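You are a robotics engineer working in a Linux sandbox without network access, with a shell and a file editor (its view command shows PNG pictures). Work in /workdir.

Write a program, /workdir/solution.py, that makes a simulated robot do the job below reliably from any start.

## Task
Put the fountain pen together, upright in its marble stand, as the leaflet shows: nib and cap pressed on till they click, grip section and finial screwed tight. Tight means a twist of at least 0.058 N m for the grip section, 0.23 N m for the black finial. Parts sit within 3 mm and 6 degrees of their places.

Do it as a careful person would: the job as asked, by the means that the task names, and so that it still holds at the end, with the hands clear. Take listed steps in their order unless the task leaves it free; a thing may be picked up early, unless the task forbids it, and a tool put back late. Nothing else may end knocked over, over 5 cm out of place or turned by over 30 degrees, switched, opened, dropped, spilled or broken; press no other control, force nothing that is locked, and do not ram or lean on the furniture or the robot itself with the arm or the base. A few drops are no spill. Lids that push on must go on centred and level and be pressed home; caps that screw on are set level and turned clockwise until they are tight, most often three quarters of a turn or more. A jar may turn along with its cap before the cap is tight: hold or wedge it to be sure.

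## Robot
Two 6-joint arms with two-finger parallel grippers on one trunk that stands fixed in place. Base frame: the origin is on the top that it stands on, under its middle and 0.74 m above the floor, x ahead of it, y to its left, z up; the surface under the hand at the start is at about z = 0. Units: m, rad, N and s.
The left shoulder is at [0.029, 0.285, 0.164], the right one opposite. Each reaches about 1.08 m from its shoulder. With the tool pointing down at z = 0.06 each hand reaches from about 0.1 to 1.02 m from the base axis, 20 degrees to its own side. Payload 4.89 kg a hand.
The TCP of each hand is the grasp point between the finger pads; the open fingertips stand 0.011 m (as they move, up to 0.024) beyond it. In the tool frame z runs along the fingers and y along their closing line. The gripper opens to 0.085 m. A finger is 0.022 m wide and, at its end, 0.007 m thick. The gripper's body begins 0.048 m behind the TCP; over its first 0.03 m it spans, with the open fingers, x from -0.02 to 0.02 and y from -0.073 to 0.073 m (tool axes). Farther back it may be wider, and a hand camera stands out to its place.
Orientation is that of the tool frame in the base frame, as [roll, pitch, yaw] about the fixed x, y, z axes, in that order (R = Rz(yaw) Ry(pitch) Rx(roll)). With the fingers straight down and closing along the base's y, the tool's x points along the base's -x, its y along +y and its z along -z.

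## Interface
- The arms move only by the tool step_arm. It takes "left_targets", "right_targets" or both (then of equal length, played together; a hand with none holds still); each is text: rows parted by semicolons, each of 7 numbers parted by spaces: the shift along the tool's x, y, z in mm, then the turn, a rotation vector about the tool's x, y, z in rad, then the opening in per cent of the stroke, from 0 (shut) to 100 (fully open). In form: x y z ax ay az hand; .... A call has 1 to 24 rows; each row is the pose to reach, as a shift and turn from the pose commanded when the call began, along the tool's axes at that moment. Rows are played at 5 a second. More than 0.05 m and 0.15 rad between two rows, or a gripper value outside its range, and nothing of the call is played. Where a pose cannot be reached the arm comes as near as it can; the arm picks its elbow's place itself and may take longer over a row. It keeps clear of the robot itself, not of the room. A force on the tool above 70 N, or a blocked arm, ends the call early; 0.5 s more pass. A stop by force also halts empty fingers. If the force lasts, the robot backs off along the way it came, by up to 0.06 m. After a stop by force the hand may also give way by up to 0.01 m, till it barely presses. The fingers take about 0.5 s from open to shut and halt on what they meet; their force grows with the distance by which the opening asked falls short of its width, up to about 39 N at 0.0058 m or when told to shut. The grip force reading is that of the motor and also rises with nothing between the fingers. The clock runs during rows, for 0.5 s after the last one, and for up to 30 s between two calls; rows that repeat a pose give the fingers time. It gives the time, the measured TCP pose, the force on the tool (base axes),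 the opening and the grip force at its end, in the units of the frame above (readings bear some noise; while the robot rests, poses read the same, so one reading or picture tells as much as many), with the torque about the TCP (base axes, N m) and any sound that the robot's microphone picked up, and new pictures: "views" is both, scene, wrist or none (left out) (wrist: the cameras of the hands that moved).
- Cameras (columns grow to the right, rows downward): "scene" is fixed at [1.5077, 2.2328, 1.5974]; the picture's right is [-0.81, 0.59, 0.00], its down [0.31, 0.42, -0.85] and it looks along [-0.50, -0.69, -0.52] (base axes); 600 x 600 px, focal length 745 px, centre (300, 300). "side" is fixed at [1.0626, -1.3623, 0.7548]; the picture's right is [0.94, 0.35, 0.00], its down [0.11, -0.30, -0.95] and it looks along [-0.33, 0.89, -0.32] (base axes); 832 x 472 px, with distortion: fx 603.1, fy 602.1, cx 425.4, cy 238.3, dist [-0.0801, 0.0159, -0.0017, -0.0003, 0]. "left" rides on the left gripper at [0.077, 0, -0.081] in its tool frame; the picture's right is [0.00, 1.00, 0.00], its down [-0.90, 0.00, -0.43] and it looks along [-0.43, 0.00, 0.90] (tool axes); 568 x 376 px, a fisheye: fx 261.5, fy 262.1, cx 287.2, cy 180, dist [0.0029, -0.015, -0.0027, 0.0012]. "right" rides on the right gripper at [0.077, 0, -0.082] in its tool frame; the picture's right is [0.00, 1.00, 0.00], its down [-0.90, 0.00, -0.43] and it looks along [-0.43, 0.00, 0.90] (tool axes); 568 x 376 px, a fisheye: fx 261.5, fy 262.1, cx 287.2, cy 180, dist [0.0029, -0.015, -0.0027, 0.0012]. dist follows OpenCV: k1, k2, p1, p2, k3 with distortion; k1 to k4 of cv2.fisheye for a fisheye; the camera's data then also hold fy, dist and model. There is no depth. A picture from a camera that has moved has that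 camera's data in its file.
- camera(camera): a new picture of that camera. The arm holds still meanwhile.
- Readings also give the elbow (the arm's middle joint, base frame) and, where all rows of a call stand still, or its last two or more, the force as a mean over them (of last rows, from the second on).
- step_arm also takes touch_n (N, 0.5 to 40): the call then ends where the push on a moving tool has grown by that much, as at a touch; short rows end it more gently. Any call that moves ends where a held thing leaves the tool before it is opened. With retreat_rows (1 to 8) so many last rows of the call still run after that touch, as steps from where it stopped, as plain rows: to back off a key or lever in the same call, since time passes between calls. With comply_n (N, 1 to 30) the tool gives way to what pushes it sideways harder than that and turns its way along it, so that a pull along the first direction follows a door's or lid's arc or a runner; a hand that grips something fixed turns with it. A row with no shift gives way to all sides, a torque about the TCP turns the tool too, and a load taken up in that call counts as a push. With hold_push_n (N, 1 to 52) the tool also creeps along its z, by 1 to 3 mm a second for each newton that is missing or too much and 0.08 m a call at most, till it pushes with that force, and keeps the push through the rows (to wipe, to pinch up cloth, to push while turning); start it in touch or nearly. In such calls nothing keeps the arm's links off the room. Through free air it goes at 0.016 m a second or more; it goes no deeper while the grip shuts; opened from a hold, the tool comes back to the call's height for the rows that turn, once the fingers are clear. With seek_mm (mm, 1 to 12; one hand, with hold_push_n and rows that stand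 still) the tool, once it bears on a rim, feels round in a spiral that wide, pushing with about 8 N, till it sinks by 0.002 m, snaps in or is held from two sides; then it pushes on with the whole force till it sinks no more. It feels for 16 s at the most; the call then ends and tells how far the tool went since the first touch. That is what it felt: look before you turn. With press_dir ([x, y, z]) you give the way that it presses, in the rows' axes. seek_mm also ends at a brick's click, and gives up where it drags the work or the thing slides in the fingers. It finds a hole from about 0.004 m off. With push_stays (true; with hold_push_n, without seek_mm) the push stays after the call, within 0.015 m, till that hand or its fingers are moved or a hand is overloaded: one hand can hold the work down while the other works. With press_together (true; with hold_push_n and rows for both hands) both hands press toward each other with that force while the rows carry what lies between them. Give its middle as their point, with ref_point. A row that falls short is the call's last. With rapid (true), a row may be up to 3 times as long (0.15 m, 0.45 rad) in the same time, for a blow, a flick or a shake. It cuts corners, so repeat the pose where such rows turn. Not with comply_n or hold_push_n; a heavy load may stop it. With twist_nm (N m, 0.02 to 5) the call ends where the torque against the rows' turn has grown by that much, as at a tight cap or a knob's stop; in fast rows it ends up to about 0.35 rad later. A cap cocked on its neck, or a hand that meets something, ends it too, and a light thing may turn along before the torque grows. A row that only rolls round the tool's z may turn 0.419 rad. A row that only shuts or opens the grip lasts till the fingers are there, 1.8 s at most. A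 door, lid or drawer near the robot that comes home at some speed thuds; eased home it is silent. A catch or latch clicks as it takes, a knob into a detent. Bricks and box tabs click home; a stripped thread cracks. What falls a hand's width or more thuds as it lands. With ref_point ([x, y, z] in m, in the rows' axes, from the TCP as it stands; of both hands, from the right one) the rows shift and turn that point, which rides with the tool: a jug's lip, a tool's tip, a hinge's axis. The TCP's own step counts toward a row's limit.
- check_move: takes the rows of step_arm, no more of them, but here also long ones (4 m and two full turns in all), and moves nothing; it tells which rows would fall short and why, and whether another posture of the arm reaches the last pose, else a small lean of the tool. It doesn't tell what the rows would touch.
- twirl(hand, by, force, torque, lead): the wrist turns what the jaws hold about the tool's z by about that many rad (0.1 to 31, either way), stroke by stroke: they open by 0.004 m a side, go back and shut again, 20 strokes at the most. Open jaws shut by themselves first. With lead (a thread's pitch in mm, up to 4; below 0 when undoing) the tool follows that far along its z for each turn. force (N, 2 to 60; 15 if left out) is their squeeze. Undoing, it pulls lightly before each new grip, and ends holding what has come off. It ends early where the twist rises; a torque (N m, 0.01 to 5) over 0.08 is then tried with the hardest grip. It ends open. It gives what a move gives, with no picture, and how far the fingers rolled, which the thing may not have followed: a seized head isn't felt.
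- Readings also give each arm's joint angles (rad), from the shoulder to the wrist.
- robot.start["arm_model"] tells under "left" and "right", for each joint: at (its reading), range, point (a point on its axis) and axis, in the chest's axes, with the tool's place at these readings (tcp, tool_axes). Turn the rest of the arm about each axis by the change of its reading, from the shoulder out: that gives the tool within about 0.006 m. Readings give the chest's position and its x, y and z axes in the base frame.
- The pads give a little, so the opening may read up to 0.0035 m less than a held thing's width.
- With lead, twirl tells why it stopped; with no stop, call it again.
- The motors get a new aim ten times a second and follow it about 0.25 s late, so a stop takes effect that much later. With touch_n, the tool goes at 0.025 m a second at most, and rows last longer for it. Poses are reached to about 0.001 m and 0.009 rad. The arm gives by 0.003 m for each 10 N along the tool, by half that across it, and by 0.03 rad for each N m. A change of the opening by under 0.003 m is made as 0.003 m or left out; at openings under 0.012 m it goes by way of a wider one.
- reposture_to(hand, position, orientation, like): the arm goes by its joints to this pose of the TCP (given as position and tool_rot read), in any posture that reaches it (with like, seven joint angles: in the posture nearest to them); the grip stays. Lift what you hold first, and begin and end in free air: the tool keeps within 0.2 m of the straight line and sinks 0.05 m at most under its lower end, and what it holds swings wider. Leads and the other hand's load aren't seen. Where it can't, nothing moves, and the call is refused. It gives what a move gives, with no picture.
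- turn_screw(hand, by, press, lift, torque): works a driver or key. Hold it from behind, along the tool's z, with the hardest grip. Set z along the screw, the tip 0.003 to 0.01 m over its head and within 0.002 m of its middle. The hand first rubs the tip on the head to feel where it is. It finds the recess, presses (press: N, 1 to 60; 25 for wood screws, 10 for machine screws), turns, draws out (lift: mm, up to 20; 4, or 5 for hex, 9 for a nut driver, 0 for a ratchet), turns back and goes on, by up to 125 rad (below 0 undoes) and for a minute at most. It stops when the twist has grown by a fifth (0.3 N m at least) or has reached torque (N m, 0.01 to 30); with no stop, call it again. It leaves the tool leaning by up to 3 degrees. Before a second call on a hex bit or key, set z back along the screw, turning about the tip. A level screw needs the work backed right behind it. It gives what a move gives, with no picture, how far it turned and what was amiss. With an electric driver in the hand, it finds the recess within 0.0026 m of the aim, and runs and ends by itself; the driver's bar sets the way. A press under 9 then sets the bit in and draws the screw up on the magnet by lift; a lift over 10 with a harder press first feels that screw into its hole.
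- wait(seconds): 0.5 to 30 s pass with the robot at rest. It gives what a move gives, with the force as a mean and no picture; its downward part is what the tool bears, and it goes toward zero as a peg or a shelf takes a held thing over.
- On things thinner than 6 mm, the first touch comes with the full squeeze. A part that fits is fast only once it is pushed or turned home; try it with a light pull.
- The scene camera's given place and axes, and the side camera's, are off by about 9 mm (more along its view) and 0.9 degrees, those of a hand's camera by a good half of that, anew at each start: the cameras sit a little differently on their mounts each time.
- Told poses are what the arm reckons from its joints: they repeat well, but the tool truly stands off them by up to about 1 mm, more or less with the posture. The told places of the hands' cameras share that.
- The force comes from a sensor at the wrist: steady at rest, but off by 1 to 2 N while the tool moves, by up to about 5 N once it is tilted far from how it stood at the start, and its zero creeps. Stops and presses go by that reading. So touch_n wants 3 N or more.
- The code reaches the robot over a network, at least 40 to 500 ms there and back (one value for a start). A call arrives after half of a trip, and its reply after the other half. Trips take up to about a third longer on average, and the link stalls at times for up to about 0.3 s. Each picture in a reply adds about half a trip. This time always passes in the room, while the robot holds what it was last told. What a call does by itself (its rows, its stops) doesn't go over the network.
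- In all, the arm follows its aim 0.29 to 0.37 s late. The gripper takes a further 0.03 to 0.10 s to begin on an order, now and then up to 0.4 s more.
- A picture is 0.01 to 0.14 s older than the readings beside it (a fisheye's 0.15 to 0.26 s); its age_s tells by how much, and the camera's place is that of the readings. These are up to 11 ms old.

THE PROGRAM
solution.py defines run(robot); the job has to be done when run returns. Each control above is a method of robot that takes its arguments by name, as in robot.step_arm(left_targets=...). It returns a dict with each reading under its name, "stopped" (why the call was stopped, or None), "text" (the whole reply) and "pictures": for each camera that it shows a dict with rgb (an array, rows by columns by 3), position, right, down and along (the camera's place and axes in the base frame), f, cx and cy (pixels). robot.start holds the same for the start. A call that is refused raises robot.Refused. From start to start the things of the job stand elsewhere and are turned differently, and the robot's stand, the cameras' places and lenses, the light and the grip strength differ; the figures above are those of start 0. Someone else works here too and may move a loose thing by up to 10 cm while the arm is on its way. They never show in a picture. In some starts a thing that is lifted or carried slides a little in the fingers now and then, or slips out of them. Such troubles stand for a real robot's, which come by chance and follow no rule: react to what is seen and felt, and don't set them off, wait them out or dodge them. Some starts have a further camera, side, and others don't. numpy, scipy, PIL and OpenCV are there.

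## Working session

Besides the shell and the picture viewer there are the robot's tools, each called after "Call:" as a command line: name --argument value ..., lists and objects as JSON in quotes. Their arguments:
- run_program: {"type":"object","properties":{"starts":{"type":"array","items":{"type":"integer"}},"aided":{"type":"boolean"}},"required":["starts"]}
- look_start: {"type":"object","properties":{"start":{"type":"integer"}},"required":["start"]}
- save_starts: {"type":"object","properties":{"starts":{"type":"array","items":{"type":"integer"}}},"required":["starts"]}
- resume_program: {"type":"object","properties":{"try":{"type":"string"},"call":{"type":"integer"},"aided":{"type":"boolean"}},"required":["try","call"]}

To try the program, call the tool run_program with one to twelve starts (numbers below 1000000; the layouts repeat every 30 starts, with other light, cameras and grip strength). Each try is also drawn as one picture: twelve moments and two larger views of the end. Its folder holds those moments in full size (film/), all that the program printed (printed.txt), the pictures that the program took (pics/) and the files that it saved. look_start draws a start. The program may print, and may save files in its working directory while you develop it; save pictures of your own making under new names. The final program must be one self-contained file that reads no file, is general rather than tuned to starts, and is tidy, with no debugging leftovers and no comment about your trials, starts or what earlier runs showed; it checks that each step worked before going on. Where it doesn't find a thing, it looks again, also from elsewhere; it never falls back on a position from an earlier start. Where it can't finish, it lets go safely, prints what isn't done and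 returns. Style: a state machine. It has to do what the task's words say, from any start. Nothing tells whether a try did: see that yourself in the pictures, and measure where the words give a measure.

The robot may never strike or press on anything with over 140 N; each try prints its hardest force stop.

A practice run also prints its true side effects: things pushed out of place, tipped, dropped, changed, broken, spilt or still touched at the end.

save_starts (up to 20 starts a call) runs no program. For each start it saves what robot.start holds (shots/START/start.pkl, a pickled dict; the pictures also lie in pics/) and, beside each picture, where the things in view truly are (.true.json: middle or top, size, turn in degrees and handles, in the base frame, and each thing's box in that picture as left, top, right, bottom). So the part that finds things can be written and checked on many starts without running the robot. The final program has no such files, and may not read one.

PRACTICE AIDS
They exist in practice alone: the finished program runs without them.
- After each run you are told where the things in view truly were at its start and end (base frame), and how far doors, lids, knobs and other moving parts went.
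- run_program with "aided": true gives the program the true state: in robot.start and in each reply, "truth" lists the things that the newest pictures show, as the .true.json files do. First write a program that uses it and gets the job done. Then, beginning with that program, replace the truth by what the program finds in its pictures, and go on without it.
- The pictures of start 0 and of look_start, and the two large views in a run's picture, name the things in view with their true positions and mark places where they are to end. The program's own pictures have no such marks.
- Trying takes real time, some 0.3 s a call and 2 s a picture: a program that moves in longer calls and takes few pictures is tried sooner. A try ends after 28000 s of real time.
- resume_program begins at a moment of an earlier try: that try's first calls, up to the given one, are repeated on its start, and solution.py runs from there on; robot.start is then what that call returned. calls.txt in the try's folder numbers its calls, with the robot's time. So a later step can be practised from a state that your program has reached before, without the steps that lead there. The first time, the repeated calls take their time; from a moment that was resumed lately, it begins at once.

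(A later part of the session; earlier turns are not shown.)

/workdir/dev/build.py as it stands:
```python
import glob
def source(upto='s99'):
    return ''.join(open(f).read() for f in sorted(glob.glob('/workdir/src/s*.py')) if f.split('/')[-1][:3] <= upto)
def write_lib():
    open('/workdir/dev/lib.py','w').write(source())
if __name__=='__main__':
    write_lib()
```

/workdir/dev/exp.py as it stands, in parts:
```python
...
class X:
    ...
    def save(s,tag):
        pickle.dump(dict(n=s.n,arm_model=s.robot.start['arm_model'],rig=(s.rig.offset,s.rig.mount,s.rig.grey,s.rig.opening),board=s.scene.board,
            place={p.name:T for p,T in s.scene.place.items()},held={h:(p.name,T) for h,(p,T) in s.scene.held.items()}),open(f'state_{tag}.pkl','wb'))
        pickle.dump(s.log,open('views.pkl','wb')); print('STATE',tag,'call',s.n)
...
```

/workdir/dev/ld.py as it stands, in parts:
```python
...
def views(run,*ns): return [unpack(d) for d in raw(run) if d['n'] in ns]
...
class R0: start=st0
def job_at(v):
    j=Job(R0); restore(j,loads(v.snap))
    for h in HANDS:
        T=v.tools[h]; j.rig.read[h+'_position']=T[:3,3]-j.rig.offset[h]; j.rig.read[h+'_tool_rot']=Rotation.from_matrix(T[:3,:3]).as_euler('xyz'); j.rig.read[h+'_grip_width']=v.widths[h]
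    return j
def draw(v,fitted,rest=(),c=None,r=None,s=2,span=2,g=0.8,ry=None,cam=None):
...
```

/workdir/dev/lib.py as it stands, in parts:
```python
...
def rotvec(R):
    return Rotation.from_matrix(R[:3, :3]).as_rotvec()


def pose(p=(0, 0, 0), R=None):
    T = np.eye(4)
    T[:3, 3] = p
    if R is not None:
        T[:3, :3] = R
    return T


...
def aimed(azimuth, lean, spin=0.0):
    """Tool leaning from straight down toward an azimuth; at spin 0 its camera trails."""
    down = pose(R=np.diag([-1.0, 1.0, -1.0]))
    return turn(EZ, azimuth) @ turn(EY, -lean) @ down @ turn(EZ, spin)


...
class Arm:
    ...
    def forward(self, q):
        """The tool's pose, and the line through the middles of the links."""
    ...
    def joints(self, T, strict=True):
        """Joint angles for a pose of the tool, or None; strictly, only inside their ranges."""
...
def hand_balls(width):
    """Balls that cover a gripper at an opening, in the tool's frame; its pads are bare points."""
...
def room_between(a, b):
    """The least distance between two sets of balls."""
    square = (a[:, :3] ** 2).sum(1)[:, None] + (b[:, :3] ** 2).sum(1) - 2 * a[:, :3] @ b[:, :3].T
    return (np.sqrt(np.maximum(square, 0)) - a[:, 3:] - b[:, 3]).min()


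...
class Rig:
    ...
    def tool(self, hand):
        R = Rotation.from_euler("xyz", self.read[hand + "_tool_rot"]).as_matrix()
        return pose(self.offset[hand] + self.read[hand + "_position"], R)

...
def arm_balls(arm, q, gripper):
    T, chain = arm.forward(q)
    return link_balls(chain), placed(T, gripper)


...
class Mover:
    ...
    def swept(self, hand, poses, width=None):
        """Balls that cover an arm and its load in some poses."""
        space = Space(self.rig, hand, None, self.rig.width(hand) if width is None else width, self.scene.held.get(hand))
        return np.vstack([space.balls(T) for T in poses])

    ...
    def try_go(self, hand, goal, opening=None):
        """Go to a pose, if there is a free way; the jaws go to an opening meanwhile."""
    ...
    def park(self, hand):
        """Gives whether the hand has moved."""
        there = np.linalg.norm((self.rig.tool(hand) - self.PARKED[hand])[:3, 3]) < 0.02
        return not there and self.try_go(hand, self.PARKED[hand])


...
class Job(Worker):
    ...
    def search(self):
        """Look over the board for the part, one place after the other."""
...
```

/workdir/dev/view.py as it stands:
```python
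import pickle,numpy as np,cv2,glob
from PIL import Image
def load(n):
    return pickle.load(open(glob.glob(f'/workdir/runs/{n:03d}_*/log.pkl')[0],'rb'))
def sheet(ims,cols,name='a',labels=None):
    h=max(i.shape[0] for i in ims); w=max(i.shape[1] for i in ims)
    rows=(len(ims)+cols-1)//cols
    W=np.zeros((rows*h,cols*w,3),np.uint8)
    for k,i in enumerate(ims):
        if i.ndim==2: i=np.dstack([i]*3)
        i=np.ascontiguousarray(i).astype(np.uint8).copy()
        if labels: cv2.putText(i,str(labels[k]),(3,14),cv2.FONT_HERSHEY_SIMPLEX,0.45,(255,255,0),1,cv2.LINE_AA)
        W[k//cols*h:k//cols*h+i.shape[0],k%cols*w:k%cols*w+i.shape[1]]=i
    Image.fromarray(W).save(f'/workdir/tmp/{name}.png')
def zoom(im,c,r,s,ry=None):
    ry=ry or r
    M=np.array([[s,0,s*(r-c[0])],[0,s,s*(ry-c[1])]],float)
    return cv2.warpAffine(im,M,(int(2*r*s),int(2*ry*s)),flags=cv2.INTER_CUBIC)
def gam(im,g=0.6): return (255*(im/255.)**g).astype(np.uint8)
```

Call:
run_program --starts '[4,25,21,29]' --aided true

```text
start 4: the program ran to its end; ended at 131 s after 50 calls; force stops 0; side effects: fp clip is still touched; picture: runs/027_start4/film.png
truly, at the start (base frame, m): pen barrel middle [0.595, -0.07, 0.053], turned 90.0 degrees; ink cartridge middle [0.595, -0.15, 0.05], turned 90.0 degrees; gold band middle [0.495, -0.07, 0.024], turned 90.0 degrees; pocket clip middle [0.681, -0.101, 0.008], turned 96.0 degrees; grip section middle [0.588, 0.115, 0.016], turned 3.0 degrees; gold nib middle [0.655, -0.064, 0.014], turned 47.0 degrees; teal pen cap middle [0.668, 0.219, 0.019], turned -71.0 degrees; black finial middle [0.574, 0.148, 0.018], turned 124.0 degrees; marble pen stand middle [0.505, 0.05, 0.035], turned 90.0 degrees; fountain pen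 board middle [0.515, 0.05, 0.03], turned 90.0 degrees; fountain pen leaflet middle [0.239, 0.05, 0.133], turned 90.0 degrees
truly, at the end (base frame, m): pen barrel middle [0.595, -0.07, 0.053], turned 90.0 degrees; ink cartridge middle [0.595, -0.15, 0.05], turned 90.0 degrees; gold band middle [0.495, -0.07, 0.024], turned 90.0 degrees; pocket clip middle [0.507, 0.051, 0.17], turned 109.0 degrees; grip section middle [0.588, 0.115, 0.016], turned 3.0 degrees; gold nib middle [0.645, 0.006, 0.014], turned 87.0 degrees; teal pen cap middle [0.668, 0.219, 0.019], turned -71.0 degrees; black finial middle [0.574, 0.148, 0.018], turned 124.0 degrees; marble pen stand middle [0.505, 0.05, 0.035], turned 90.0 degrees; fountain pen board middle [0.515, 0.05, 0.03], turned 90.0 degrees; fountain pen leaflet middle [0.239, 0.05, 0.133], turned 90.0 degrees; green peg stamp middle [0.6, 0.19, -0.211], turned 90.0 degrees
DEV STOP clip INSERT
calls 50 clock 131 real 221 {}

start 25: the program ran to its end; ended at 149 s after 55 calls; force stops 0; side effects: fp clip is still touched; picture: runs/027_start25/film.png
truly, at the start (base frame, m): pen barrel middle [0.545, -0.07, 0.053], turned 90.0 degrees; ink cartridge middle [0.545, -0.15, 0.05], turned 90.0 degrees; gold band middle [0.445, -0.07, 0.024], turned 90.0 degrees; pocket clip middle [0.634, -0.019, 0.008], turned -76.0 degrees; grip section middle [0.611, 0.037, 0.016], turned 87.0 degrees; gold nib middle [0.422, 0.326, 0.014], turned 9.0 degrees; teal pen cap middle [0.372, 0.214, 0.019], turned 76.0 degrees; black finial middle [0.37, -0.012, 0.018], turned 72.0 degrees; marble pen stand middle [0.455, 0.05, 0.035], turned 90.0 degrees; fountain pen board middle [0.465, 0.05, 0.03], turned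 90.0 degrees; fountain pen leaflet middle [0.189, 0.05, 0.133], turned 90.0 degrees
truly, at the end (base frame, m): pen barrel middle [0.545, -0.07, 0.053], turned 90.0 degrees; ink cartridge middle [0.545, -0.15, 0.05], turned 90.0 degrees; gold band middle [0.445, -0.07, 0.024], turned 90.0 degrees; pocket clip middle [0.457, 0.049, 0.169], turned 60.0 degrees; grip section middle [0.611, 0.037, 0.016], turned 87.0 degrees; gold nib middle [0.422, 0.326, 0.014], turned 9.0 degrees; teal pen cap middle [0.372, 0.214, 0.019], turned 76.0 degrees; black finial middle [0.37, -0.012, 0.018], turned 72.0 degrees; marble pen stand middle [0.455, 0.05, 0.035], turned 90.0 degrees; fountain pen board middle [0.465, 0.05, 0.03], turned 90.0 degrees; fountain pen leaflet middle [0.189, 0.05, 0.133], turned 90.0 degrees
DEV STOP clip INSERT
calls 55 clock 148 real 238 {'clip RECOVER': 1}

start 21: the program ran to its end; ended at 400 s after 138 calls; force stops 0; side effects: fp clip is still touched; picture: runs/027_start21/film.png
truly, at the start (base frame, m): pen barrel middle [0.545, -0.12, 0.053], turned 90.0 degrees; ink cartridge middle [0.545, -0.2, 0.05], turned 90.0 degrees; gold band middle [0.445, -0.12, 0.024], turned 90.0 degrees; pocket clip middle [0.391, 0.003, 0.018], turned 102.0 degrees; grip section middle [0.544, 0.062, 0.016], turned 87.0 degrees; gold nib middle [0.449, 0.259, 0.014], turned 47.0 degrees; teal pen cap middle [0.36, 0.142, 0.019], turned 13.0 degrees; black finial middle [0.624, 0.021, 0.018], turned 90.0 degrees; marble pen stand middle [0.455, 0.0, 0.035], turned 90.0 degrees; fountain pen board middle [0.465, 0.0, 0.03], turned 90.0 degrees
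truly, at the end (base frame, m): pen barrel middle [0.545, -0.12, 0.053], turned 90.0 degrees; ink cartridge middle [0.545, -0.2, 0.05], turned 90.0 degrees; gold band middle [0.445, -0.12, 0.024], turned 90.0 degrees; pocket clip middle [0.456, 0.0, 0.17], turned 105.0 degrees; grip section middle [0.544, 0.062, 0.016], turned 87.0 degrees; gold nib middle [0.449, 0.259, 0.014], turned 47.0 degrees; teal pen cap middle [0.36, 0.142, 0.019], turned 13.0 degrees; black finial middle [0.624, 0.021, 0.018], turned 90.0 degrees; marble pen stand middle [0.455, 0.0, 0.035], turned 90.0 degrees; fountain pen board middle [0.465, 0.0, 0.03], turned 90.0 degrees; fountain pen leaflet middle [0.189, 0.0, 0.133], turned 90.0 degrees; stamp carousel board middle [0.45, 0.0, -0.239], turned 90.0 degrees
DEV STOP clip INSERT
calls 138 clock 400 real 556 {'clip SHOVE': 3, 'clip RECOVER': 1, 'clip LAY_DOWN': 1}

start 29: the program ran to its end; ended at 192 s after 78 calls; force stops 0; side effects: fp nib is still touched; picture: runs/027_start29/film.png
truly, at the start (base frame, m): pen barrel middle [0.595, -0.02, 0.053], turned 90.0 degrees; ink cartridge middle [0.595, -0.1, 0.05], turned 90.0 degrees; gold band middle [0.495, -0.02, 0.024], turned 90.0 degrees; pocket clip middle [0.451, 0.381, 0.018], turned 2.0 degrees; grip section middle [0.477, -0.141, 0.016], turned 5.0 degrees; gold nib middle [0.498, 0.232, 0.014], turned 63.0 degrees; teal pen cap middle [0.514, 0.31, 0.019], turned -159.0 degrees; black finial middle [0.588, 0.37, 0.018], turned -135.0 degrees; marble pen stand middle [0.505, 0.1, 0.035], turned 90.0 degrees; fountain pen board middle [0.515, 0.1, 0.03], turned 90.0 degrees
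truly, at the end (base frame, m): pen barrel middle [0.595, -0.02, 0.053], turned 90.0 degrees; ink cartridge middle [0.595, -0.1, 0.05], turned 90.0 degrees; gold band middle [0.495, -0.02, 0.024], turned 90.0 degrees; pocket clip middle [0.451, 0.381, 0.018], turned 2.0 degrees; grip section middle [0.477, -0.141, 0.016], turned 5.0 degrees; gold nib middle [0.509, 0.098, 0.193], turned -40.0 degrees; teal pen cap middle [0.514, 0.31, 0.019], turned -159.0 degrees; black finial middle [0.588, 0.37, 0.018], turned -135.0 degrees; marble pen stand middle [0.505, 0.1, 0.035], turned 90.0 degrees; fountain pen board middle [0.515, 0.1, 0.03], turned 90.0 degrees; fountain pen leaflet middle [0.239, 0.1, 0.133], turned 90.0 degrees; stamp carousel board middle [0.5, 0.1, -0.239], turned 90.0 degrees; green peg stamp middle [0.6, 0.24, -0.211], turned 90.0 degrees; brass washer middle [0.61, -0.03, -0.228], turned 90.0 degrees
DEV STOP nib CARRY
calls 78 clock 192 real 293 {'nib LAY_DOWN': 1, 'nib RECOVER': 5}
```

```bash
cd /workdir; for s in 4 25 21 29; do echo == $s; cat runs/027_start$s/log.txt | cut -c1-190; done
```

```text
== 4
 SURVEY #0 t0 r0
  cal 0.79 n10 [0.5052 0.0496] off [ 0.1 -0.6  0. ] [-0.1  0.5 -0.2]
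  seen nial 0.89(0), cap 0.88(1), tion 0.73(0), rrel 0.70(0), idge 0.69(0), band 0.50(1), clip 0.43(2),  nib 0.37(9)
 NEXT #22 t50 r114
clip FIND #22 t50 r114
  seen clip 0.64(1)
clip PICK #26 t81 r146
  grasp left 3.2 (45.0, 0.0, -0.0015, 0.011) open 28
  w18.8
clip CARRY #34 t105 r174
clip ALIGN #37 t116 r192
  fit #39 0.66/153 all 0.75 [  0.4   0.3 228.6] tilt 0.6 spin 20 dhold [0.6 0.1 0.4] 0 st [-0.3  0.3] TRUE z190 t1 y19.0
clip ALIGN #41 t122 r205
  fit #43 0.76/131 all 0.80 [  0.8   0.7 179. ] tilt 0.6 spin 20 dhold [-0.6 -0.1  0.1] 0 st [-0.1 -0.4] TRUE z140 t0 y19.0
STOP
== 25
 SURVEY #0 t0 r0
  cal 0.83 n10 [0.4554 0.0498] off [ 0.  -0.3  0.1] [-0.   0.2 -0.3]
  seen rrel 0.82(0), idge 0.78(0), nial 0.77(1),  nib 0.74(0), tion 0.74(0), clip 0.72(1), cap 0.72(1), band 0.71(1)
 NEXT #22 t48 r112
clip FIND #22 t48 r112
  seen clip 0.79(1)
clip PICK #28 t90 r152
  grasp right 1.1 None open 28
  TROUBLE the right jaws shut to 5.3 mm, not 19.1
clip RECOVER #35 t108 r171
clip FIND #35 t108 r171
  seen clip 0.66(1)
clip PICK #39 t116 r185
  grasp right 2.3 (70.0, 0.0, 0.0012, 0.008) open 28
  w19.2
clip CARRY #45 t129 r201
clip ALIGN #48 t141 r221
  fit #50 0.73/131 all 0.76 [  1.   -1.6 228.7] tilt 2.8 spin -30 dhold [ 1.9 -0.3 -0.5] 3 st [-0.1  0. ] TRUE z189 t3 y-30.0
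clip ALIGN #52 t147 r232
  fit #54 0.73/147 all 0.76 [  0.9  -0.6 178.2] tilt 0.4 spin -30 dhold [-0.5  0.1  0. ] 0 st [-0.1  0. ] TRUE z139 t0 y-30.0
STOP
== 21
 SURVEY #0 t0 r0
  cal 0.81 n10 [ 0.4549 -0.0005] off [ 0.2 -0.4  0.2] [-0.2  0.4 -0.4]
  seen nial 0.85(0), tion 0.83(0), cap 0.80(1), rrel 0.79(1),  nib 0.73(0), band 0.69(1), clip 0.60(1), idge 0.59(0)
 NEXT #22 t48 r113
clip FIND #22 t48 r113
  seen clip 0.63(1)
clip PICK #27 t81 r146
clip SHOVE #27 t81 r149
  #37 stopped in row 7 (right hand): the force on the tool changed  F[-0.2, -0.2, 0.1] T[0.04, -0.02, 0.02] w0.0
clip FIND #40 t128 r216
  seen clip 0.79(1)
clip FIND #45 t140 r233
  seen clip 0.71(1)
clip PICK #49 t150 r247
clip SHOVE #49 t150 r249
  #59 stopped in row 5 (right hand): the force on the tool changed  F[0.2, 0.1, -0.3] T[-0.01, 0.02, 0.0] w0.0
clip FIND #62 t197 r310
  seen clip 0.67(1)
clip FIND #68 t216 r331
  seen clip 0.70(1)
clip PICK #72 t226 r343
  grasp left 0.7 None open 28
  #76 stopped in row 10 (left hand): the force on the tool changed  F[-1.0, 0.4, 3.0] T[-0.06, -0.01, -0.01] w28.6
  TROUBLE the left hand met something 16 mm short of its grasp
clip RECOVER #77 t239 r357
clip FIND #77 t239 r357
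  seen clip 0.66(1)
clip PICK #82 t251 r371
clip SHOVE #82 t251 r373
  #93 stopped in row 5 (right hand): the force on the tool changed  F[-0.1, -0.3, 0.4] T[0.04, 0.01, 0.0] w0.0
clip FIND #96 t298 r431
  seen clip 0.60(1)
clip FIND #102 t316 r450
  seen clip 0.62(1)
clip PICK #106 t326 r462
  grasp left 0.5 None open 28
  w17.7
clip LAY_DOWN #112 t340 r479
clip FIND #116 t351 r492
  seen clip 0.56(1)
clip PICK #121 t364 r508
  grasp right 3.2 (70.0, 0.0, -0.0015, 0.008) open 28
  w19.7
clip CARRY #127 t380 r524
clip ALIGN #130 t392 r541
  fit #132 0.59/99 all 0.70 [ -0.7  -1.9 229. ] tilt 3.4 spin 10 dhold [-1.4 -2.2 -1.1] 4 st [-0.1 -0. ] TRUE z189 t4 y15.0
clip ALIGN #134 t397 r550
  fit #136 0.58/71 all 0.72 [  1.6   0.2 180.3] tilt 0.7 spin 10 dhold [0.1 0.2 1.1] 1 st [ 0.  -0.3] TRUE z140 t1 y15.0
STOP
== 29
 SURVEY #0 t0 r0
  cal 0.84 n10 [0.5052 0.1   ] off [ 0.  -0.1 -0.2] [ 0.   0.1 -0.3]
  seen tion 0.87(0), rrel 0.87(0), nial 0.86(0), idge 0.82(0), band 0.77(1), cap 0.76(0), clip 0.76(2),  nib 0.74(0)
 NEXT #22 t46 r105
nib FIND #22 t46 r105
  seen  nib 0.71(0)
nib PICK #27 t82 r137
  grasp left 0.5 None open 15
  w6.1
nib LAY_DOWN #34 t101 r160
nib FIND #39 t115 r180
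  seen  nib 0.78(0)
nib PICK #44 t128 r197
  grasp right 2.7 (90.0, 180.0, 0.0095, 0.0026) open 19
  w10.1
nib CARRY #52 t148 r219
  TROUBLE step_arm was refused: row 1 steps farther than a row can; nothing moved
nib RECOVER #57 t168 r252
nib CARRY #58 t170 r254
nib ALIGN #60 t172 r259
  fit #62 0.48/35 all 0.48 [ -2.6   1.6 139.5] tilt 0.5 spin -130 dhold [ 0.4 -2.8 -3. ] 1 st [0. 0.] TRUE z142 t1 y-130.0
nib CARRY #62 t172 r262
  TROUBLE step_arm was refused: row 1 steps farther than a row can; nothing moved
nib RECOVER #65 t177 r269
nib CARRY #66 t178 r271
  TROUBLE step_arm was refused: row 1 steps farther than a row can; nothing moved
nib RECOVER #69 t182 r276
nib CARRY #70 t183 r278
  TROUBLE step_arm was refused: row 1 steps farther than a row can; nothing moved
nib RECOVER #73 t186 r284
nib CARRY #74 t187 r285
  TROUBLE step_arm was refused: row 1 steps farther than a row can; nothing moved
nib RECOVER #77 t191 r291
STOP
```

```bash
cd /workdir; sed -n 50,78p runs/027_start29/calls.txt | tr '\n' ';'; cd dev; cat > p9.py <<'E'
exec(open('/workdir/dev/ld.py').read())
V=views('027_start29',61,62)
j=job_at(V[0])
for h in HANDS:
    T=V[0].tools[h]; print(h,T[:3,3],T[:3,2],j.rig.arms[h].joints(T,False))
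print(j.rig.arms['left'].low,j.rig.arms['left'].high)
ims=[draw(v,[],s=1) for v in V]
Image.fromarray(np.hstack(ims)).save('../tmp/a.png')
E
python p9.py
```

```text
50 145.3 s step_arm;51 146.6 s step_arm;52 148.1 s step_arm;53 153.4 s step_arm;54 154.8 s step_arm;55 163.8 s step_arm;56 168.4 s step_arm;57 169.6 s step_arm;58 171.2 s step_arm;59 172.3 s step_arm;60 172.4 s camera;61 172.6 s camera;62 175.2 s step_arm;63 177.1 s step_arm;64 178.4 s step_arm;65 179.8 s step_arm;66 181.6 s step_arm;67 182.9 s step_arm;68 184.3 s step_arm;69 186.1 s step_arm;70 187.4 s step_arm;71 189.0 s step_arm;72 190.7 s step_arm;73 192.0 s step_arm;left [0.3984 0.2105 0.2457] [ 0.3368  0.888  -0.3131] [ 0.753   0.1596  1.907   1.2096  2.643  -2.6096]
right [0.5235 0.0885 0.1719] [-0.8478  0.5303  0.004 ] [ 0.3417  1.0889  0.7136  0.2252  0.6701 -0.0077]
[-2.9071 -1.5981  0.3    -1.0919  0.3    -2.9943] [2.9071 1.8948 2.8023 4.7048 2.8416 2.9943]
```

View /workdir/runs/027_start29/film.png

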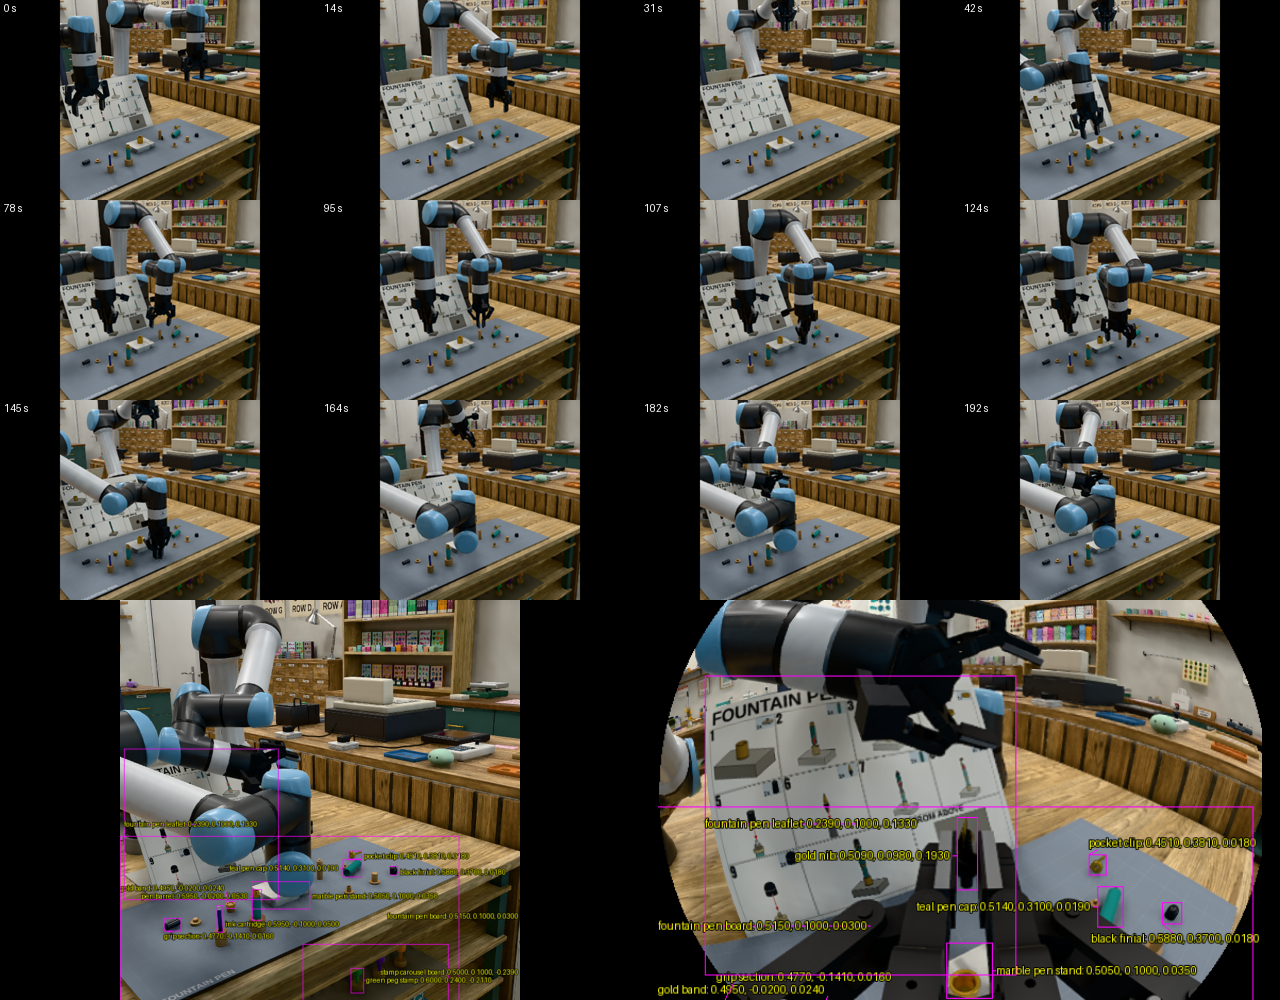

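```bash
cd /workdir; cat > solution.py <<'E'
import pickle
def run(robot):
    print(robot.start['text'][:1500])
    pickle.dump({k:v for k,v in robot.start.items() if k!='pictures'},open('/workdir/tmp/s56.pkl','wb'))
    for rows in ("0 0 20 0 0 0 100; 0 0 40 0 0 0 100","20 0 0 0 0 0 100; 40 0 0 0 0 0 100; 80 0 0 0 0 0 100","-20 0 0 0 0 0 100; -40 0 0 0 0 0 100; -80 0 0 0 0 0 100","0 20 0 0 0 0 100; 0 80 0 0 0 0 100","0 -20 0 0 0 0 100; 0 -80 0 0 0 0 100"):
        r=robot.check_move(left_targets=rows); print([k for k in r if k not in robot.start],r['text'][:500])
E
```

```text
(no output)
```

Call:
resume_program --try "027_start29" --call 57 --aided true

```text
start 29: the program ran to its end; ended at 170 s after 5 calls; force stops 0; side effects: fp nib is still touched; picture: runs/028_start29/film.png
truly, at the start (base frame, m): pen barrel middle [0.595, -0.02, 0.053], turned 90.0 degrees; ink cartridge middle [0.595, -0.1, 0.05], turned 90.0 degrees; gold band middle [0.495, -0.02, 0.024], turned 90.0 degrees; pocket clip middle [0.451, 0.381, 0.018], turned 2.0 degrees; grip section middle [0.477, -0.141, 0.016], turned 5.0 degrees; gold nib middle [0.498, 0.232, 0.014], turned 63.0 degrees; teal pen cap middle [0.514, 0.31, 0.019], turned -159.0 degrees; black finial middle [0.588, 0.37, 0.018], turned -135.0 degrees; marble pen stand middle [0.505, 0.1, 0.035], turned 90.0 degrees; fountain pen board middle [0.515, 0.1, 0.03], turned 90.0 degrees
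truly, at the end (base frame, m): pen barrel middle [0.595, -0.02, 0.053], turned 90.0 degrees; ink cartridge middle [0.595, -0.1, 0.05], turned 90.0 degrees; gold band middle [0.495, -0.02, 0.024], turned 90.0 degrees; pocket clip middle [0.451, 0.381, 0.018], turned 2.0 degrees; grip section middle [0.477, -0.141, 0.016], turned 5.0 degrees; gold nib middle [0.506, 0.099, 0.19], turned -40.0 degrees; teal pen cap middle [0.514, 0.31, 0.019], turned -159.0 degrees; black finial middle [0.588, 0.37, 0.018], turned -135.0 degrees; marble pen stand middle [0.505, 0.1, 0.035], turned 90.0 degrees; fountain pen board middle [0.515, 0.1, 0.03], turned 90.0 degrees; fountain pen leaflet middle [0.239, 0.1, 0.133], turned 90.0 degrees; stamp carousel board middle [0.5, 0.1, -0.239], turned 90.0 degrees; green peg stamp middle [0.6, 0.24, -0.211], turned 90.0 degrees; brass washer middle [0.61, -0.03, -0.228], turned 90.0 degrees
clock: 169.5
left_position: [0.3974, 0.211, 0.2469]
left_tool_rot: [-1.913, 0.368, -0.491]
left_contact_force: [-2.8, 1.2, 0.1]
left_wrist_torque: [0.0, -0.08, -0.44]
left_grip_width: 0.0851
left_gripper_force: 0.1
left_joint angles: [0.754, 0.155, 0.0, 1.909, 1.206, 2.642, -2.609]
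left_elbow: [0.1029, 0.3699, 0.5839]
right_position: [0.5236, 0.0883, 0.1913]
right_tool_rot: [2.889, -1.567, 2.845]
right_contact_force: [-8.2, 0.1, 2.1]
right_wrist_torque: [-0.14, -0.23, -0.65]
right_grip_width: 0.0101
right_gripper_force: 38.8
right_joint angles: [0.344, 1.075, 0.0, 0.684, 0.195, 0.677, 0.003]
right_elbow: [0.4101, -0.2871, 0.366]
right joints allow a turn about the tool's z of: [2.967, -2.967]
chest position: [-0.0, -0.0, 0.1639]
chest axes: [[1.0, 0.0, 0.0], [0.0, 1.0, 0.0], [0.0, 0.0, 1.0]]
['every row is in reach'] every row is in reach
['left hand would fall short'] left hand would fall short: row 1, 2, 3 (row 1: the arm would meet the other arm; short by 0.016 m and 0.0 rad; no clear posture reaches the last pose from here; it does with the tool turned by [0.07, -0.105, -0.227] rad about the base axes)
['every row is in reach'] every row is in reach
['every row is in reach'] every row is in reach
['every row is in reach'] every row is in reach
```

```bash
cd /workdir/dev; cat > p9.py <<'E'
exec(open('/workdir/dev/ld.py').read())
V=views('027_start29',61,62)
j=job_at(V[0]); j.rig.read.update(pickle.load(open('/workdir/tmp/s56.pkl','rb')))
B={h:j.mover.swept(h,[j.rig.tool(h)]) for h in HANDS}
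a,b=B['left'],B['right']
D=np.linalg.norm(a[:,None,:3]-b[:,:3],axis=2)-a[:,3:]-b[:,3]
print(D.min(),np.unravel_index(D.argmin(),D.shape),len(a),len(b),np.cumsum([n+1 for r,n in LINKS]))
i,k=np.unravel_index(D.argmin(),D.shape); print(a[i],b[k])
print(j.rig.tool('left')[:3,:3])
for h in HANDS: print(j.rig.arms[h].forward(j.rig.arms[h].joints(j.rig.tool(h),False))[1])
E
python p9.py
```

```text
0.04758264150889703 (np.int64(55), np.int64(23)) 245 329 [23 28 41 47 49 54 56 63]
[ 0.3089 -0.0217  0.3288  0.046 ] [ 0.3656 -0.164   0.3658  0.064 ]
[[ 0.8228 -0.4571  0.3377]
 [-0.4399 -0.1361  0.8876]
 [-0.3598 -0.8789 -0.3131]]
[[-0.0346  0.3195  0.164 ]
 [ 0.0136  0.2743  0.5838]
 [ 0.1081  0.3749  0.5838]
 [ 0.3597  0.1386  0.3981]
 [ 0.268   0.0409  0.3981]
 [ 0.2584  0.0498  0.4132]
 [ 0.3157 -0.0039  0.3225]
 [ 0.3089 -0.0217  0.3288]
 [ 0.3596  0.1115  0.2818]]
[[ 0.0134 -0.29    0.164 ]
 [ 0.3656 -0.164   0.3658]
 [ 0.4121 -0.2939  0.3658]
 [ 0.7746 -0.1643  0.2919]
 [ 0.7295 -0.0381  0.2919]
 [ 0.7294 -0.0381  0.3119]
 [ 0.73   -0.0379  0.1919]
 [ 0.7471 -0.0484  0.192 ]
 [ 0.6192  0.0299  0.1914]]
```

```bash
cd /workdir; cat > solution.py <<'E'
exec(open('/workdir/dev/job.py').read())
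def run(robot):
    j=Job(robot); rig,sc,mv=j.rig,j.scene,j.mover; sc.board=sc.stand=pose([0.505,0,MAT_TOP]); out=[]
    rng=np.random.default_rng(1); arm=rig.arms['left']; G=hand_balls(STROKE); t0=time.time()
    mv.park('left'); mv.park('right')
    def ask(qs,tag,other):
        here=inv(rig.tool('left')); Ts=[here@arm.forward(q)[0] for q in qs]
        text=";".join("%.2f %.2f %.2f %.4f %.4f %.4f 100" % (*T[:3, 3] / MM, *rotvec(T)) for T in Ts)
        try: r=robot.check_move(left_targets=text)['text']
        except robot.Refused as e: r='REF '+str(e)
        out.append((tag,np.array(qs),other,r))
    for k,T in enumerate([None,pose([0.52,0.09,0.25])@aimed(150,90,180),pose([0.5,0.0,0.25])@aimed(0,0),pose([0.5,-0.03,0.25])@aimed(80,75,180),pose([0.55,0.0,0.25])@aimed(40,50,0)]):
        if T is not None and not mv.try_go('right',T): print('no way',k); continue
        qr=rig.arms['right'].joints(rig.tool('right'),False); other=mv.swept('right',[rig.tool('right')]); q0=arm.joints(rig.tool('left'),False); n=0
        while n<(60 if T is None else 45):
            goal=pose(rng.uniform([0.3,-0.3,0.05],[0.75,0.3,0.4]))@aimed(rng.uniform(0,360),rng.uniform(0,100),rng.choice([0,180])+rng.normal(0,30))
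            q=arm.joints(goal)
            if q is None: continue
            ts=np.linspace(0,1,101); d=np.array([room_between(np.vstack(arm_balls(arm,q0+t*(q-q0),G)),other) for t in ts])
            if T is None:
                if d.min()<0.12: continue
                ask([q0+t*(q-q0) for t in np.linspace(0,1,13)[1:]],'self',qr); n+=1; continue
            if d.min()>-0.01 or d[0]<0.05: continue
            b=np.argmax(d<-0.01); a=max([i for i in range(b) if d[i]>0.1],default=0)
            ask([q0+t*(q-q0) for t in np.r_[np.linspace(0,ts[a],7)[1:],np.linspace(ts[a],ts[b],19)[1:]]],'other',qr); n+=1
        print(k,len(out),'%.0f'%(time.time()-t0))
    pickle.dump((out,robot.start['arm_model']),open('/workdir/tmp/cm.pkl','wb'))
E
```

```text
(no output)
```

Call:
run_program --starts '[0]' --aided true

```text
start 0: the program ran to its end; ended at 59 s after 201 calls; force stops 0; side effects: none; picture: runs/029_start0/film.png
truly, at the start (base frame, m): pen barrel middle [0.595, -0.12, 0.053], turned 90.0 degrees; ink cartridge middle [0.595, -0.2, 0.05], turned 90.0 degrees; gold band middle [0.495, -0.12, 0.024], turned 90.0 degrees; pocket clip middle [0.532, -0.096, 0.018], turned 49.0 degrees; grip section middle [0.581, 0.011, 0.016], turned 90.0 degrees; gold nib middle [0.428, 0.156, 0.014], turned 37.0 degrees; teal pen cap middle [0.525, 0.235, 0.019], turned 142.0 degrees; black finial middle [0.622, 0.122, 0.018], turned -46.0 degrees; marble pen stand middle [0.505, 0.0, 0.035], turned 90.0 degrees; fountain pen board middle [0.515, 0.0, 0.03], turned 90.0 degrees; fountain pen leaflet middle [0.239, 0.0, 0.133], turned 90.0 degrees
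truly, at the end (base frame, m): pen barrel middle [0.595, -0.12, 0.053], turned 90.0 degrees; ink cartridge middle [0.595, -0.2, 0.05], turned 90.0 degrees; gold band middle [0.495, -0.12, 0.024], turned 90.0 degrees; pocket clip middle [0.532, -0.096, 0.018], turned 49.0 degrees; grip section middle [0.581, 0.011, 0.016], turned 90.0 degrees; gold nib middle [0.428, 0.156, 0.014], turned 37.0 degrees; teal pen cap middle [0.525, 0.235, 0.019], turned 142.0 degrees; black finial middle [0.622, 0.122, 0.018], turned -46.0 degrees; marble pen stand middle [0.505, 0.0, 0.035], turned 90.0 degrees; fountain pen board middle [0.515, 0.0, 0.03], turned 90.0 degrees; fountain pen leaflet middle [0.239, 0.0, 0.133], turned 90.0 degrees
0 60 21
no way 1
2 105 41
3 150 69
4 195 91
```

```bash
cd /workdir/dev; cat > p10.py <<'E'
exec(open('/workdir/dev/ld.py').read())
import re
out,model=pickle.load(open('/workdir/tmp/cm.pkl','rb'))
rig=Rig(R0); L,Rr=rig.arms['left'],rig.arms['right']; G=hand_balls(STROKE)
print(collections.Counter((t,re.sub(r'[-\d.]+','',r.split('(')[1].split(';')[0]) if '(' in r else r[:60]) for t,_,_,r in out))
names=['up','elb','fore','w1','w1b','w2','w3a','w3','grip']; cut=np.r_[0,np.cumsum([n+1 for r,n in LINKS]),999]
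def pairs(a,b):
    D=np.linalg.norm(a[:,None,:3]-b[:,:3],axis=2)-a[:,3:]-b[:,3]
    return np.array([[D[cut[i]:cut[i+1],cut[k]:cut[k+1]].min() for k in range(9)] for i in range(9)])
rows=[]
for t,qs,qr,r in out:
    m=re.search(r'row (\d+)',r); first=int(m.group(1))-1 if m else len(qs)
    if t=='self':
        if m: print('self',qs[first].round(2),r[r.index('('):][:90])
        continue
    b=np.vstack(arm_balls(Rr,qr,G)); 
    if m and 'other arm' in r:
        M=pairs(np.vstack(arm_balls(L,qs[first],G)),b); i,k=np.unravel_index(M.argmin(),M.shape); rows.append((names[i],names[k],round(M.min()*1e3),first))
    elif not m: M=pairs(np.vstack(arm_balls(L,qs[-1],G)),b); i,k=np.unravel_index(M.argmin(),M.shape); rows.append((names[i],names[k],'free%d'%(M.min()*1e3),first))
d=collections.defaultdict(list)
for a,b,x,f in rows: d[a,b].append(x)
for k in sorted(d): print(k,d[k])
E
python p10.py
```

```text
Counter({('other', 'every row is in reach'): 97, ('self', 'every row is in reach'): 53, ('other', 'row : the arm would meet the other arm'): 36, ('self', 'row : joint  at its end '): 5, ('other', 'row : joint  at its end '): 2, ('self', "row : the arm can't take that pose from this posture"): 1, ('self', "row : the arm would meet the robot's body"): 1})
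self [-0.17  0.75  1.72  4.2   0.43 -2.25] (row 12: the arm can't take that pose from this posture; short by 0.005 m and 0.576 rad; a
self [ 0.47  0.86  1.76  3.71  1.58 -2.77] (row 12: joint 6 at its end (1 is at the shoulder); short by 0.004 m and 0.454 rad; anothe
self [ 0.35  0.27  1.75  2.85  2.59 -2.24] (row 10: the arm would meet the robot's body; short by 0.006 m and 0.07 rad; another postu
self [-0.19  0.73  0.76  0.49  0.81  2.64] (row 11: joint 6 at its end (1 is at the shoulder); short by 0.004 m and 0.489 rad; anothe
self [ 0.38  0.93  1.61  3.98  0.76 -2.31] (row 10: joint 6 at its end (1 is at the shoulder); short by 0.009 m and 0.611 rad; anothe
self [ 0.91 -0.14  2.01  2.37  2.18 -2.61] (row 11: joint 6 at its end (1 is at the shoulder); short by 0.004 m and 0.506 rad; anothe
self [ 0.27  0.5   1.91  4.06  0.81 -2.32] (row 12: joint 6 at its end (1 is at the shoulder); short by 0.006 m and 0.663 rad; anothe
('grip', 'grip') ['free-11', 'free-10', 'free-12', 'free-13', 'free-14', 'free-11', 'free-11', 'free-10', 'free-14', 'free-10', 'free-11', 'free-11', 'free-15', 'free-10', 'free-10', 'free-15', 'free-11', 'free-11', 'free-13', 'free-10', 'free-11', 'free-11', 'free-10', 'free-11', 'free-13', 'free-13', 'free-11', 'free-10', 'free-11', 'free-13', 'free-13', 'free-11', 'free-10', 'free-10', 'free-12', 'free-13', 'free-10', 'free-10', 'free-10', 'free-13', 'free-10', 'free-11', 'free-16', 'free-13', 'free-11', 'free-13', 'free-14', 'free-15', 'free-12', 'free-10', 'free-10']
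('grip', 'w1b') ['free-12']
('grip', 'w2') [-15, -13, -11, -13]
('grip', 'w3') [-7, -10, -10, 'free-13', -11, 'free-10', 'free-14', 'free-10', -12, 'free-11', 'free-10', 'free-10', 'free-11', -14, 'free-16', -10, 'free-13', 'free-13', 'free-13', 'free-14', 'free-12']
('grip', 'w3a') [-14, -11, 'free-13', -14, 'free-14', -8, 'free-15', -15]
('w1', 'grip') [-14, 'free-11', 'free-10', -15]
('w1', 'w3') ['free-15']
('w1', 'w3a') [-14, -14]
('w1b', 'grip') ['free-11', -5, 'free-15']
('w1b', 'w2') ['free-15']
('w1b', 'w3') ['free-12', -18]
('w1b', 'w3a') ['free-12', -11]
('w2', 'grip') [-13, -12, -17]
('w2', 'w3a') [-15, -16, 'free-12', -10, -17]
('w3', 'grip') ['free-11', 'free-11', 'free-13', 'free-16', 'free-10', -6, 'free-13', 'free-11', 'free-11', 'free-13', 'free-10', 'free-10']
('w3', 'w3a') [-9, 'free-10', 'free-12', -8, 'free-10', 'free-10', 'free-10', -15, -14]
('w3a', 'grip') ['free-14', 'free-10']
('w3a', 'w1') ['free-10']
('w3a', 'w3') [-14]
```

```bash
cd /workdir; cat > solution.py <<'E'
exec(open('/workdir/dev/job.py').read())
def run(robot):
    j=Job(robot); rig,sc,mv=j.rig,j.scene,j.mover; sc.board=sc.stand=pose([0.505,0,MAT_TOP-0.05]); out=[]
    rng=np.random.default_rng(1); arm=rig.arms['left']; G=hand_balls(STROKE); t0=time.time()
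    sc.board=sc.stand=pose([0.505,0,MAT_TOP])
    mv.park('left'); mv.park('right')
    def ask(qs,tag,other):
        here=inv(rig.tool('left')); Ts=[here@arm.forward(q)[0] for q in qs]
        if max(np.linalg.norm(rotvec(T)) for T in Ts)>2.9: return 0
        text=";".join("%.2f %.2f %.2f %.4f %.4f %.4f 100" % (*T[:3, 3] / MM, *rotvec(T)) for T in Ts)
        try: r=robot.check_move(left_targets=text)['text']
        except robot.Refused as e: r='REF '+str(e)
        out.append((tag,np.array(qs),other,r)); return 1
    R=rig.arms['right']
    for k,qr in enumerate([None,[0.344,0.93,0.684,0.05,0.677,0.003],[0.35,0.5,1.2,1.7,1.57,0],[0.6,0.45,1.0,1.4,1.57,0]]):
        if qr is not None and not mv.try_go('right',R.forward(np.array(qr))[0]): print('no way',k); continue
        self_=qr is None
        qr=R.joints(rig.tool('right'),False); other=mv.swept('right',[rig.tool('right')]); q0=arm.joints(rig.tool('left'),False); n=0; t1=time.time()
        while n<50 and time.time()-t1<100:
            goal=pose(rng.uniform([0.25,-0.2,0.08],[0.7,0.35,0.5]))@aimed(rng.uniform(0,360),rng.uniform(0,100),rng.choice([0,180])+rng.normal(0,30))
            q=arm.joints(goal)
            if q is None: continue
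            ts=np.linspace(0,1,51); B=[np.vstack(arm_balls(arm,q0+t*(q-q0),G)) for t in ts[::10]]
            if self_:
                if min(room_between(b,other) for b in B)<0.12: continue
                b=B[-1]
                if min(room_between(b[56:],b[:41]),np.min(np.hypot(b[41:,0],b[41:,1])-b[41:,3])-0.1)>0.04: continue
                n+=ask([q0+t*(q-q0) for t in np.r_[np.linspace(0,0.7,7)[1:],np.linspace(0.7,1,19)[1:]]],'self',qr); continue
            if min(min(room_between(b,other[:41]),room_between(b[:41],other)) for b in B)>0.0: continue
            B=[np.vstack(arm_balls(arm,q0+t*(q-q0),G)) for t in ts]
            d=np.array([min(room_between(b,other[:41]),room_between(b[:41],other)) for b in B]); b=np.argmax(d<0.0)
            if d[0]<0.05 or min(room_between(x[41:],other[41:]) for x in B[:b+1])<0.01: continue
            a=max([i for i in range(b) if d[i]>0.1],default=0)
            n+=ask([q0+t*(q-q0) for t in np.r_[np.linspace(0,ts[a],7)[1:],np.linspace(ts[a],ts[b],19)[1:]]],'other',qr)
        print(k,len(out),'%.0f'%(time.time()-t0))
    pickle.dump((out,robot.start['arm_model']),open('/workdir/tmp/cm.pkl','wb'))
E
```

```text
(no output)
```

Call:
run_program --starts '[0]' --aided true

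```text
start 0: the program ran to its end; ended at 86 s after 112 calls; force stops 0; side effects: none; picture: runs/030_start0/film.png
truly, at the start (base frame, m): pen barrel middle [0.595, -0.12, 0.053], turned 90.0 degrees; ink cartridge middle [0.595, -0.2, 0.05], turned 90.0 degrees; gold band middle [0.495, -0.12, 0.024], turned 90.0 degrees; pocket clip middle [0.532, -0.096, 0.018], turned 49.0 degrees; grip section middle [0.581, 0.011, 0.016], turned 90.0 degrees; gold nib middle [0.428, 0.156, 0.014], turned 37.0 degrees; teal pen cap middle [0.525, 0.235, 0.019], turned 142.0 degrees; black finial middle [0.622, 0.122, 0.018], turned -46.0 degrees; marble pen stand middle [0.505, 0.0, 0.035], turned 90.0 degrees; fountain pen board middle [0.515, 0.0, 0.03], turned 90.0 degrees; fountain pen leaflet middle [0.239, 0.0, 0.133], turned 90.0 degrees
truly, at the end (base frame, m): pen barrel middle [0.595, -0.12, 0.053], turned 90.0 degrees; ink cartridge middle [0.595, -0.2, 0.05], turned 90.0 degrees; gold band middle [0.495, -0.12, 0.024], turned 90.0 degrees; pocket clip middle [0.532, -0.096, 0.018], turned 49.0 degrees; grip section middle [0.581, 0.011, 0.016], turned 90.0 degrees; gold nib middle [0.428, 0.156, 0.014], turned 37.0 degrees; teal pen cap middle [0.525, 0.235, 0.019], turned 142.0 degrees; black finial middle [0.622, 0.122, 0.018], turned -46.0 degrees; marble pen stand middle [0.505, 0.0, 0.035], turned 90.0 degrees; fountain pen board middle [0.515, 0.0, 0.03], turned 90.0 degrees; fountain pen leaflet middle [0.239, 0.0, 0.133], turned 90.0 degrees
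0 50 16
no way 1
2 100 49
3 108 151
```

```bash
cd /workdir/dev; python - <<'E'
s=open('p10.py').read()
s=s.replace("""        if m: print('self',qs[first].round(2),r[r.index('('):][:90])
""","""        a=np.vstack(arm_balls(L,qs[min(first,len(qs)-1)],G)); M=pairs(a,a)[6:,:3]; i,k=np.unravel_index(M.argmin(),M.shape)
        rows.append(('self '+names[6+i],names[k],('%s%d'%('' if m else 'free',M.min()*1e3))+('' if not m or 'body' in r else r[r.index('('):][8:30]),first))
""")
open('p10.py','w').write(s)
E
python p10.py
```

```text
Counter({('other', 'row : the arm would meet the other arm'): 52, ('self', 'every row is in reach'): 41, ('self', "row : the arm would meet the robot's body"): 9, ('other', 'every row is in reach'): 6})
('grip', 'elb') [-2, 7, 10, 8, 15, 13, 21, 19, 9, 5, -7]
('self grip', 'fore') ['free-11', 'free39', 'free6', 'free22', '20', 'free21', '-15', 'free-22', '19', 'free16', '17', 'free24', '1', 'free28', 'free36', 'free27', '-4', 'free24', 'free60', 'free28', 'free36', 'free27', 'free34', 'free25', 'free-25', '22', 'free-5', 'free29', 'free27', 'free-13', 'free10', 'free11']
('self grip', 'up') ['16', '22']
('self w3', 'fore') ['free68', 'free32', 'free51', 'free51', 'free35']
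('self w3a', 'fore') ['free30', 'free35', 'free38', 'free38', 'free27', 'free42', 'free29', 'free26', 'free37', 'free27']
('self w3a', 'up') ['free8']
('w1', 'elb') [10]
('w1', 'up') ['free-5']
('w1b', 'elb') [13, -5]
('w1b', 'up') ['free-1']
('w2', 'elb') [-3, -3]
('w2', 'fore') [-13]
('w3', 'elb') [-3, 21, -2, 'free-1', -5]
('w3', 'fore') [23]
('w3a', 'elb') [7, 12, 6, 14, 'free-7', 5, 5, 3, 16, 11, -4, 7, 18, 6, -6, 8, 13, -2, -2, -7, 2, 7, 5, 1, 'free-8', -4]
('w3a', 'fore') ['free0', -5, -3, -11, 0, -6]
('w3a', 'up') [-4]
```

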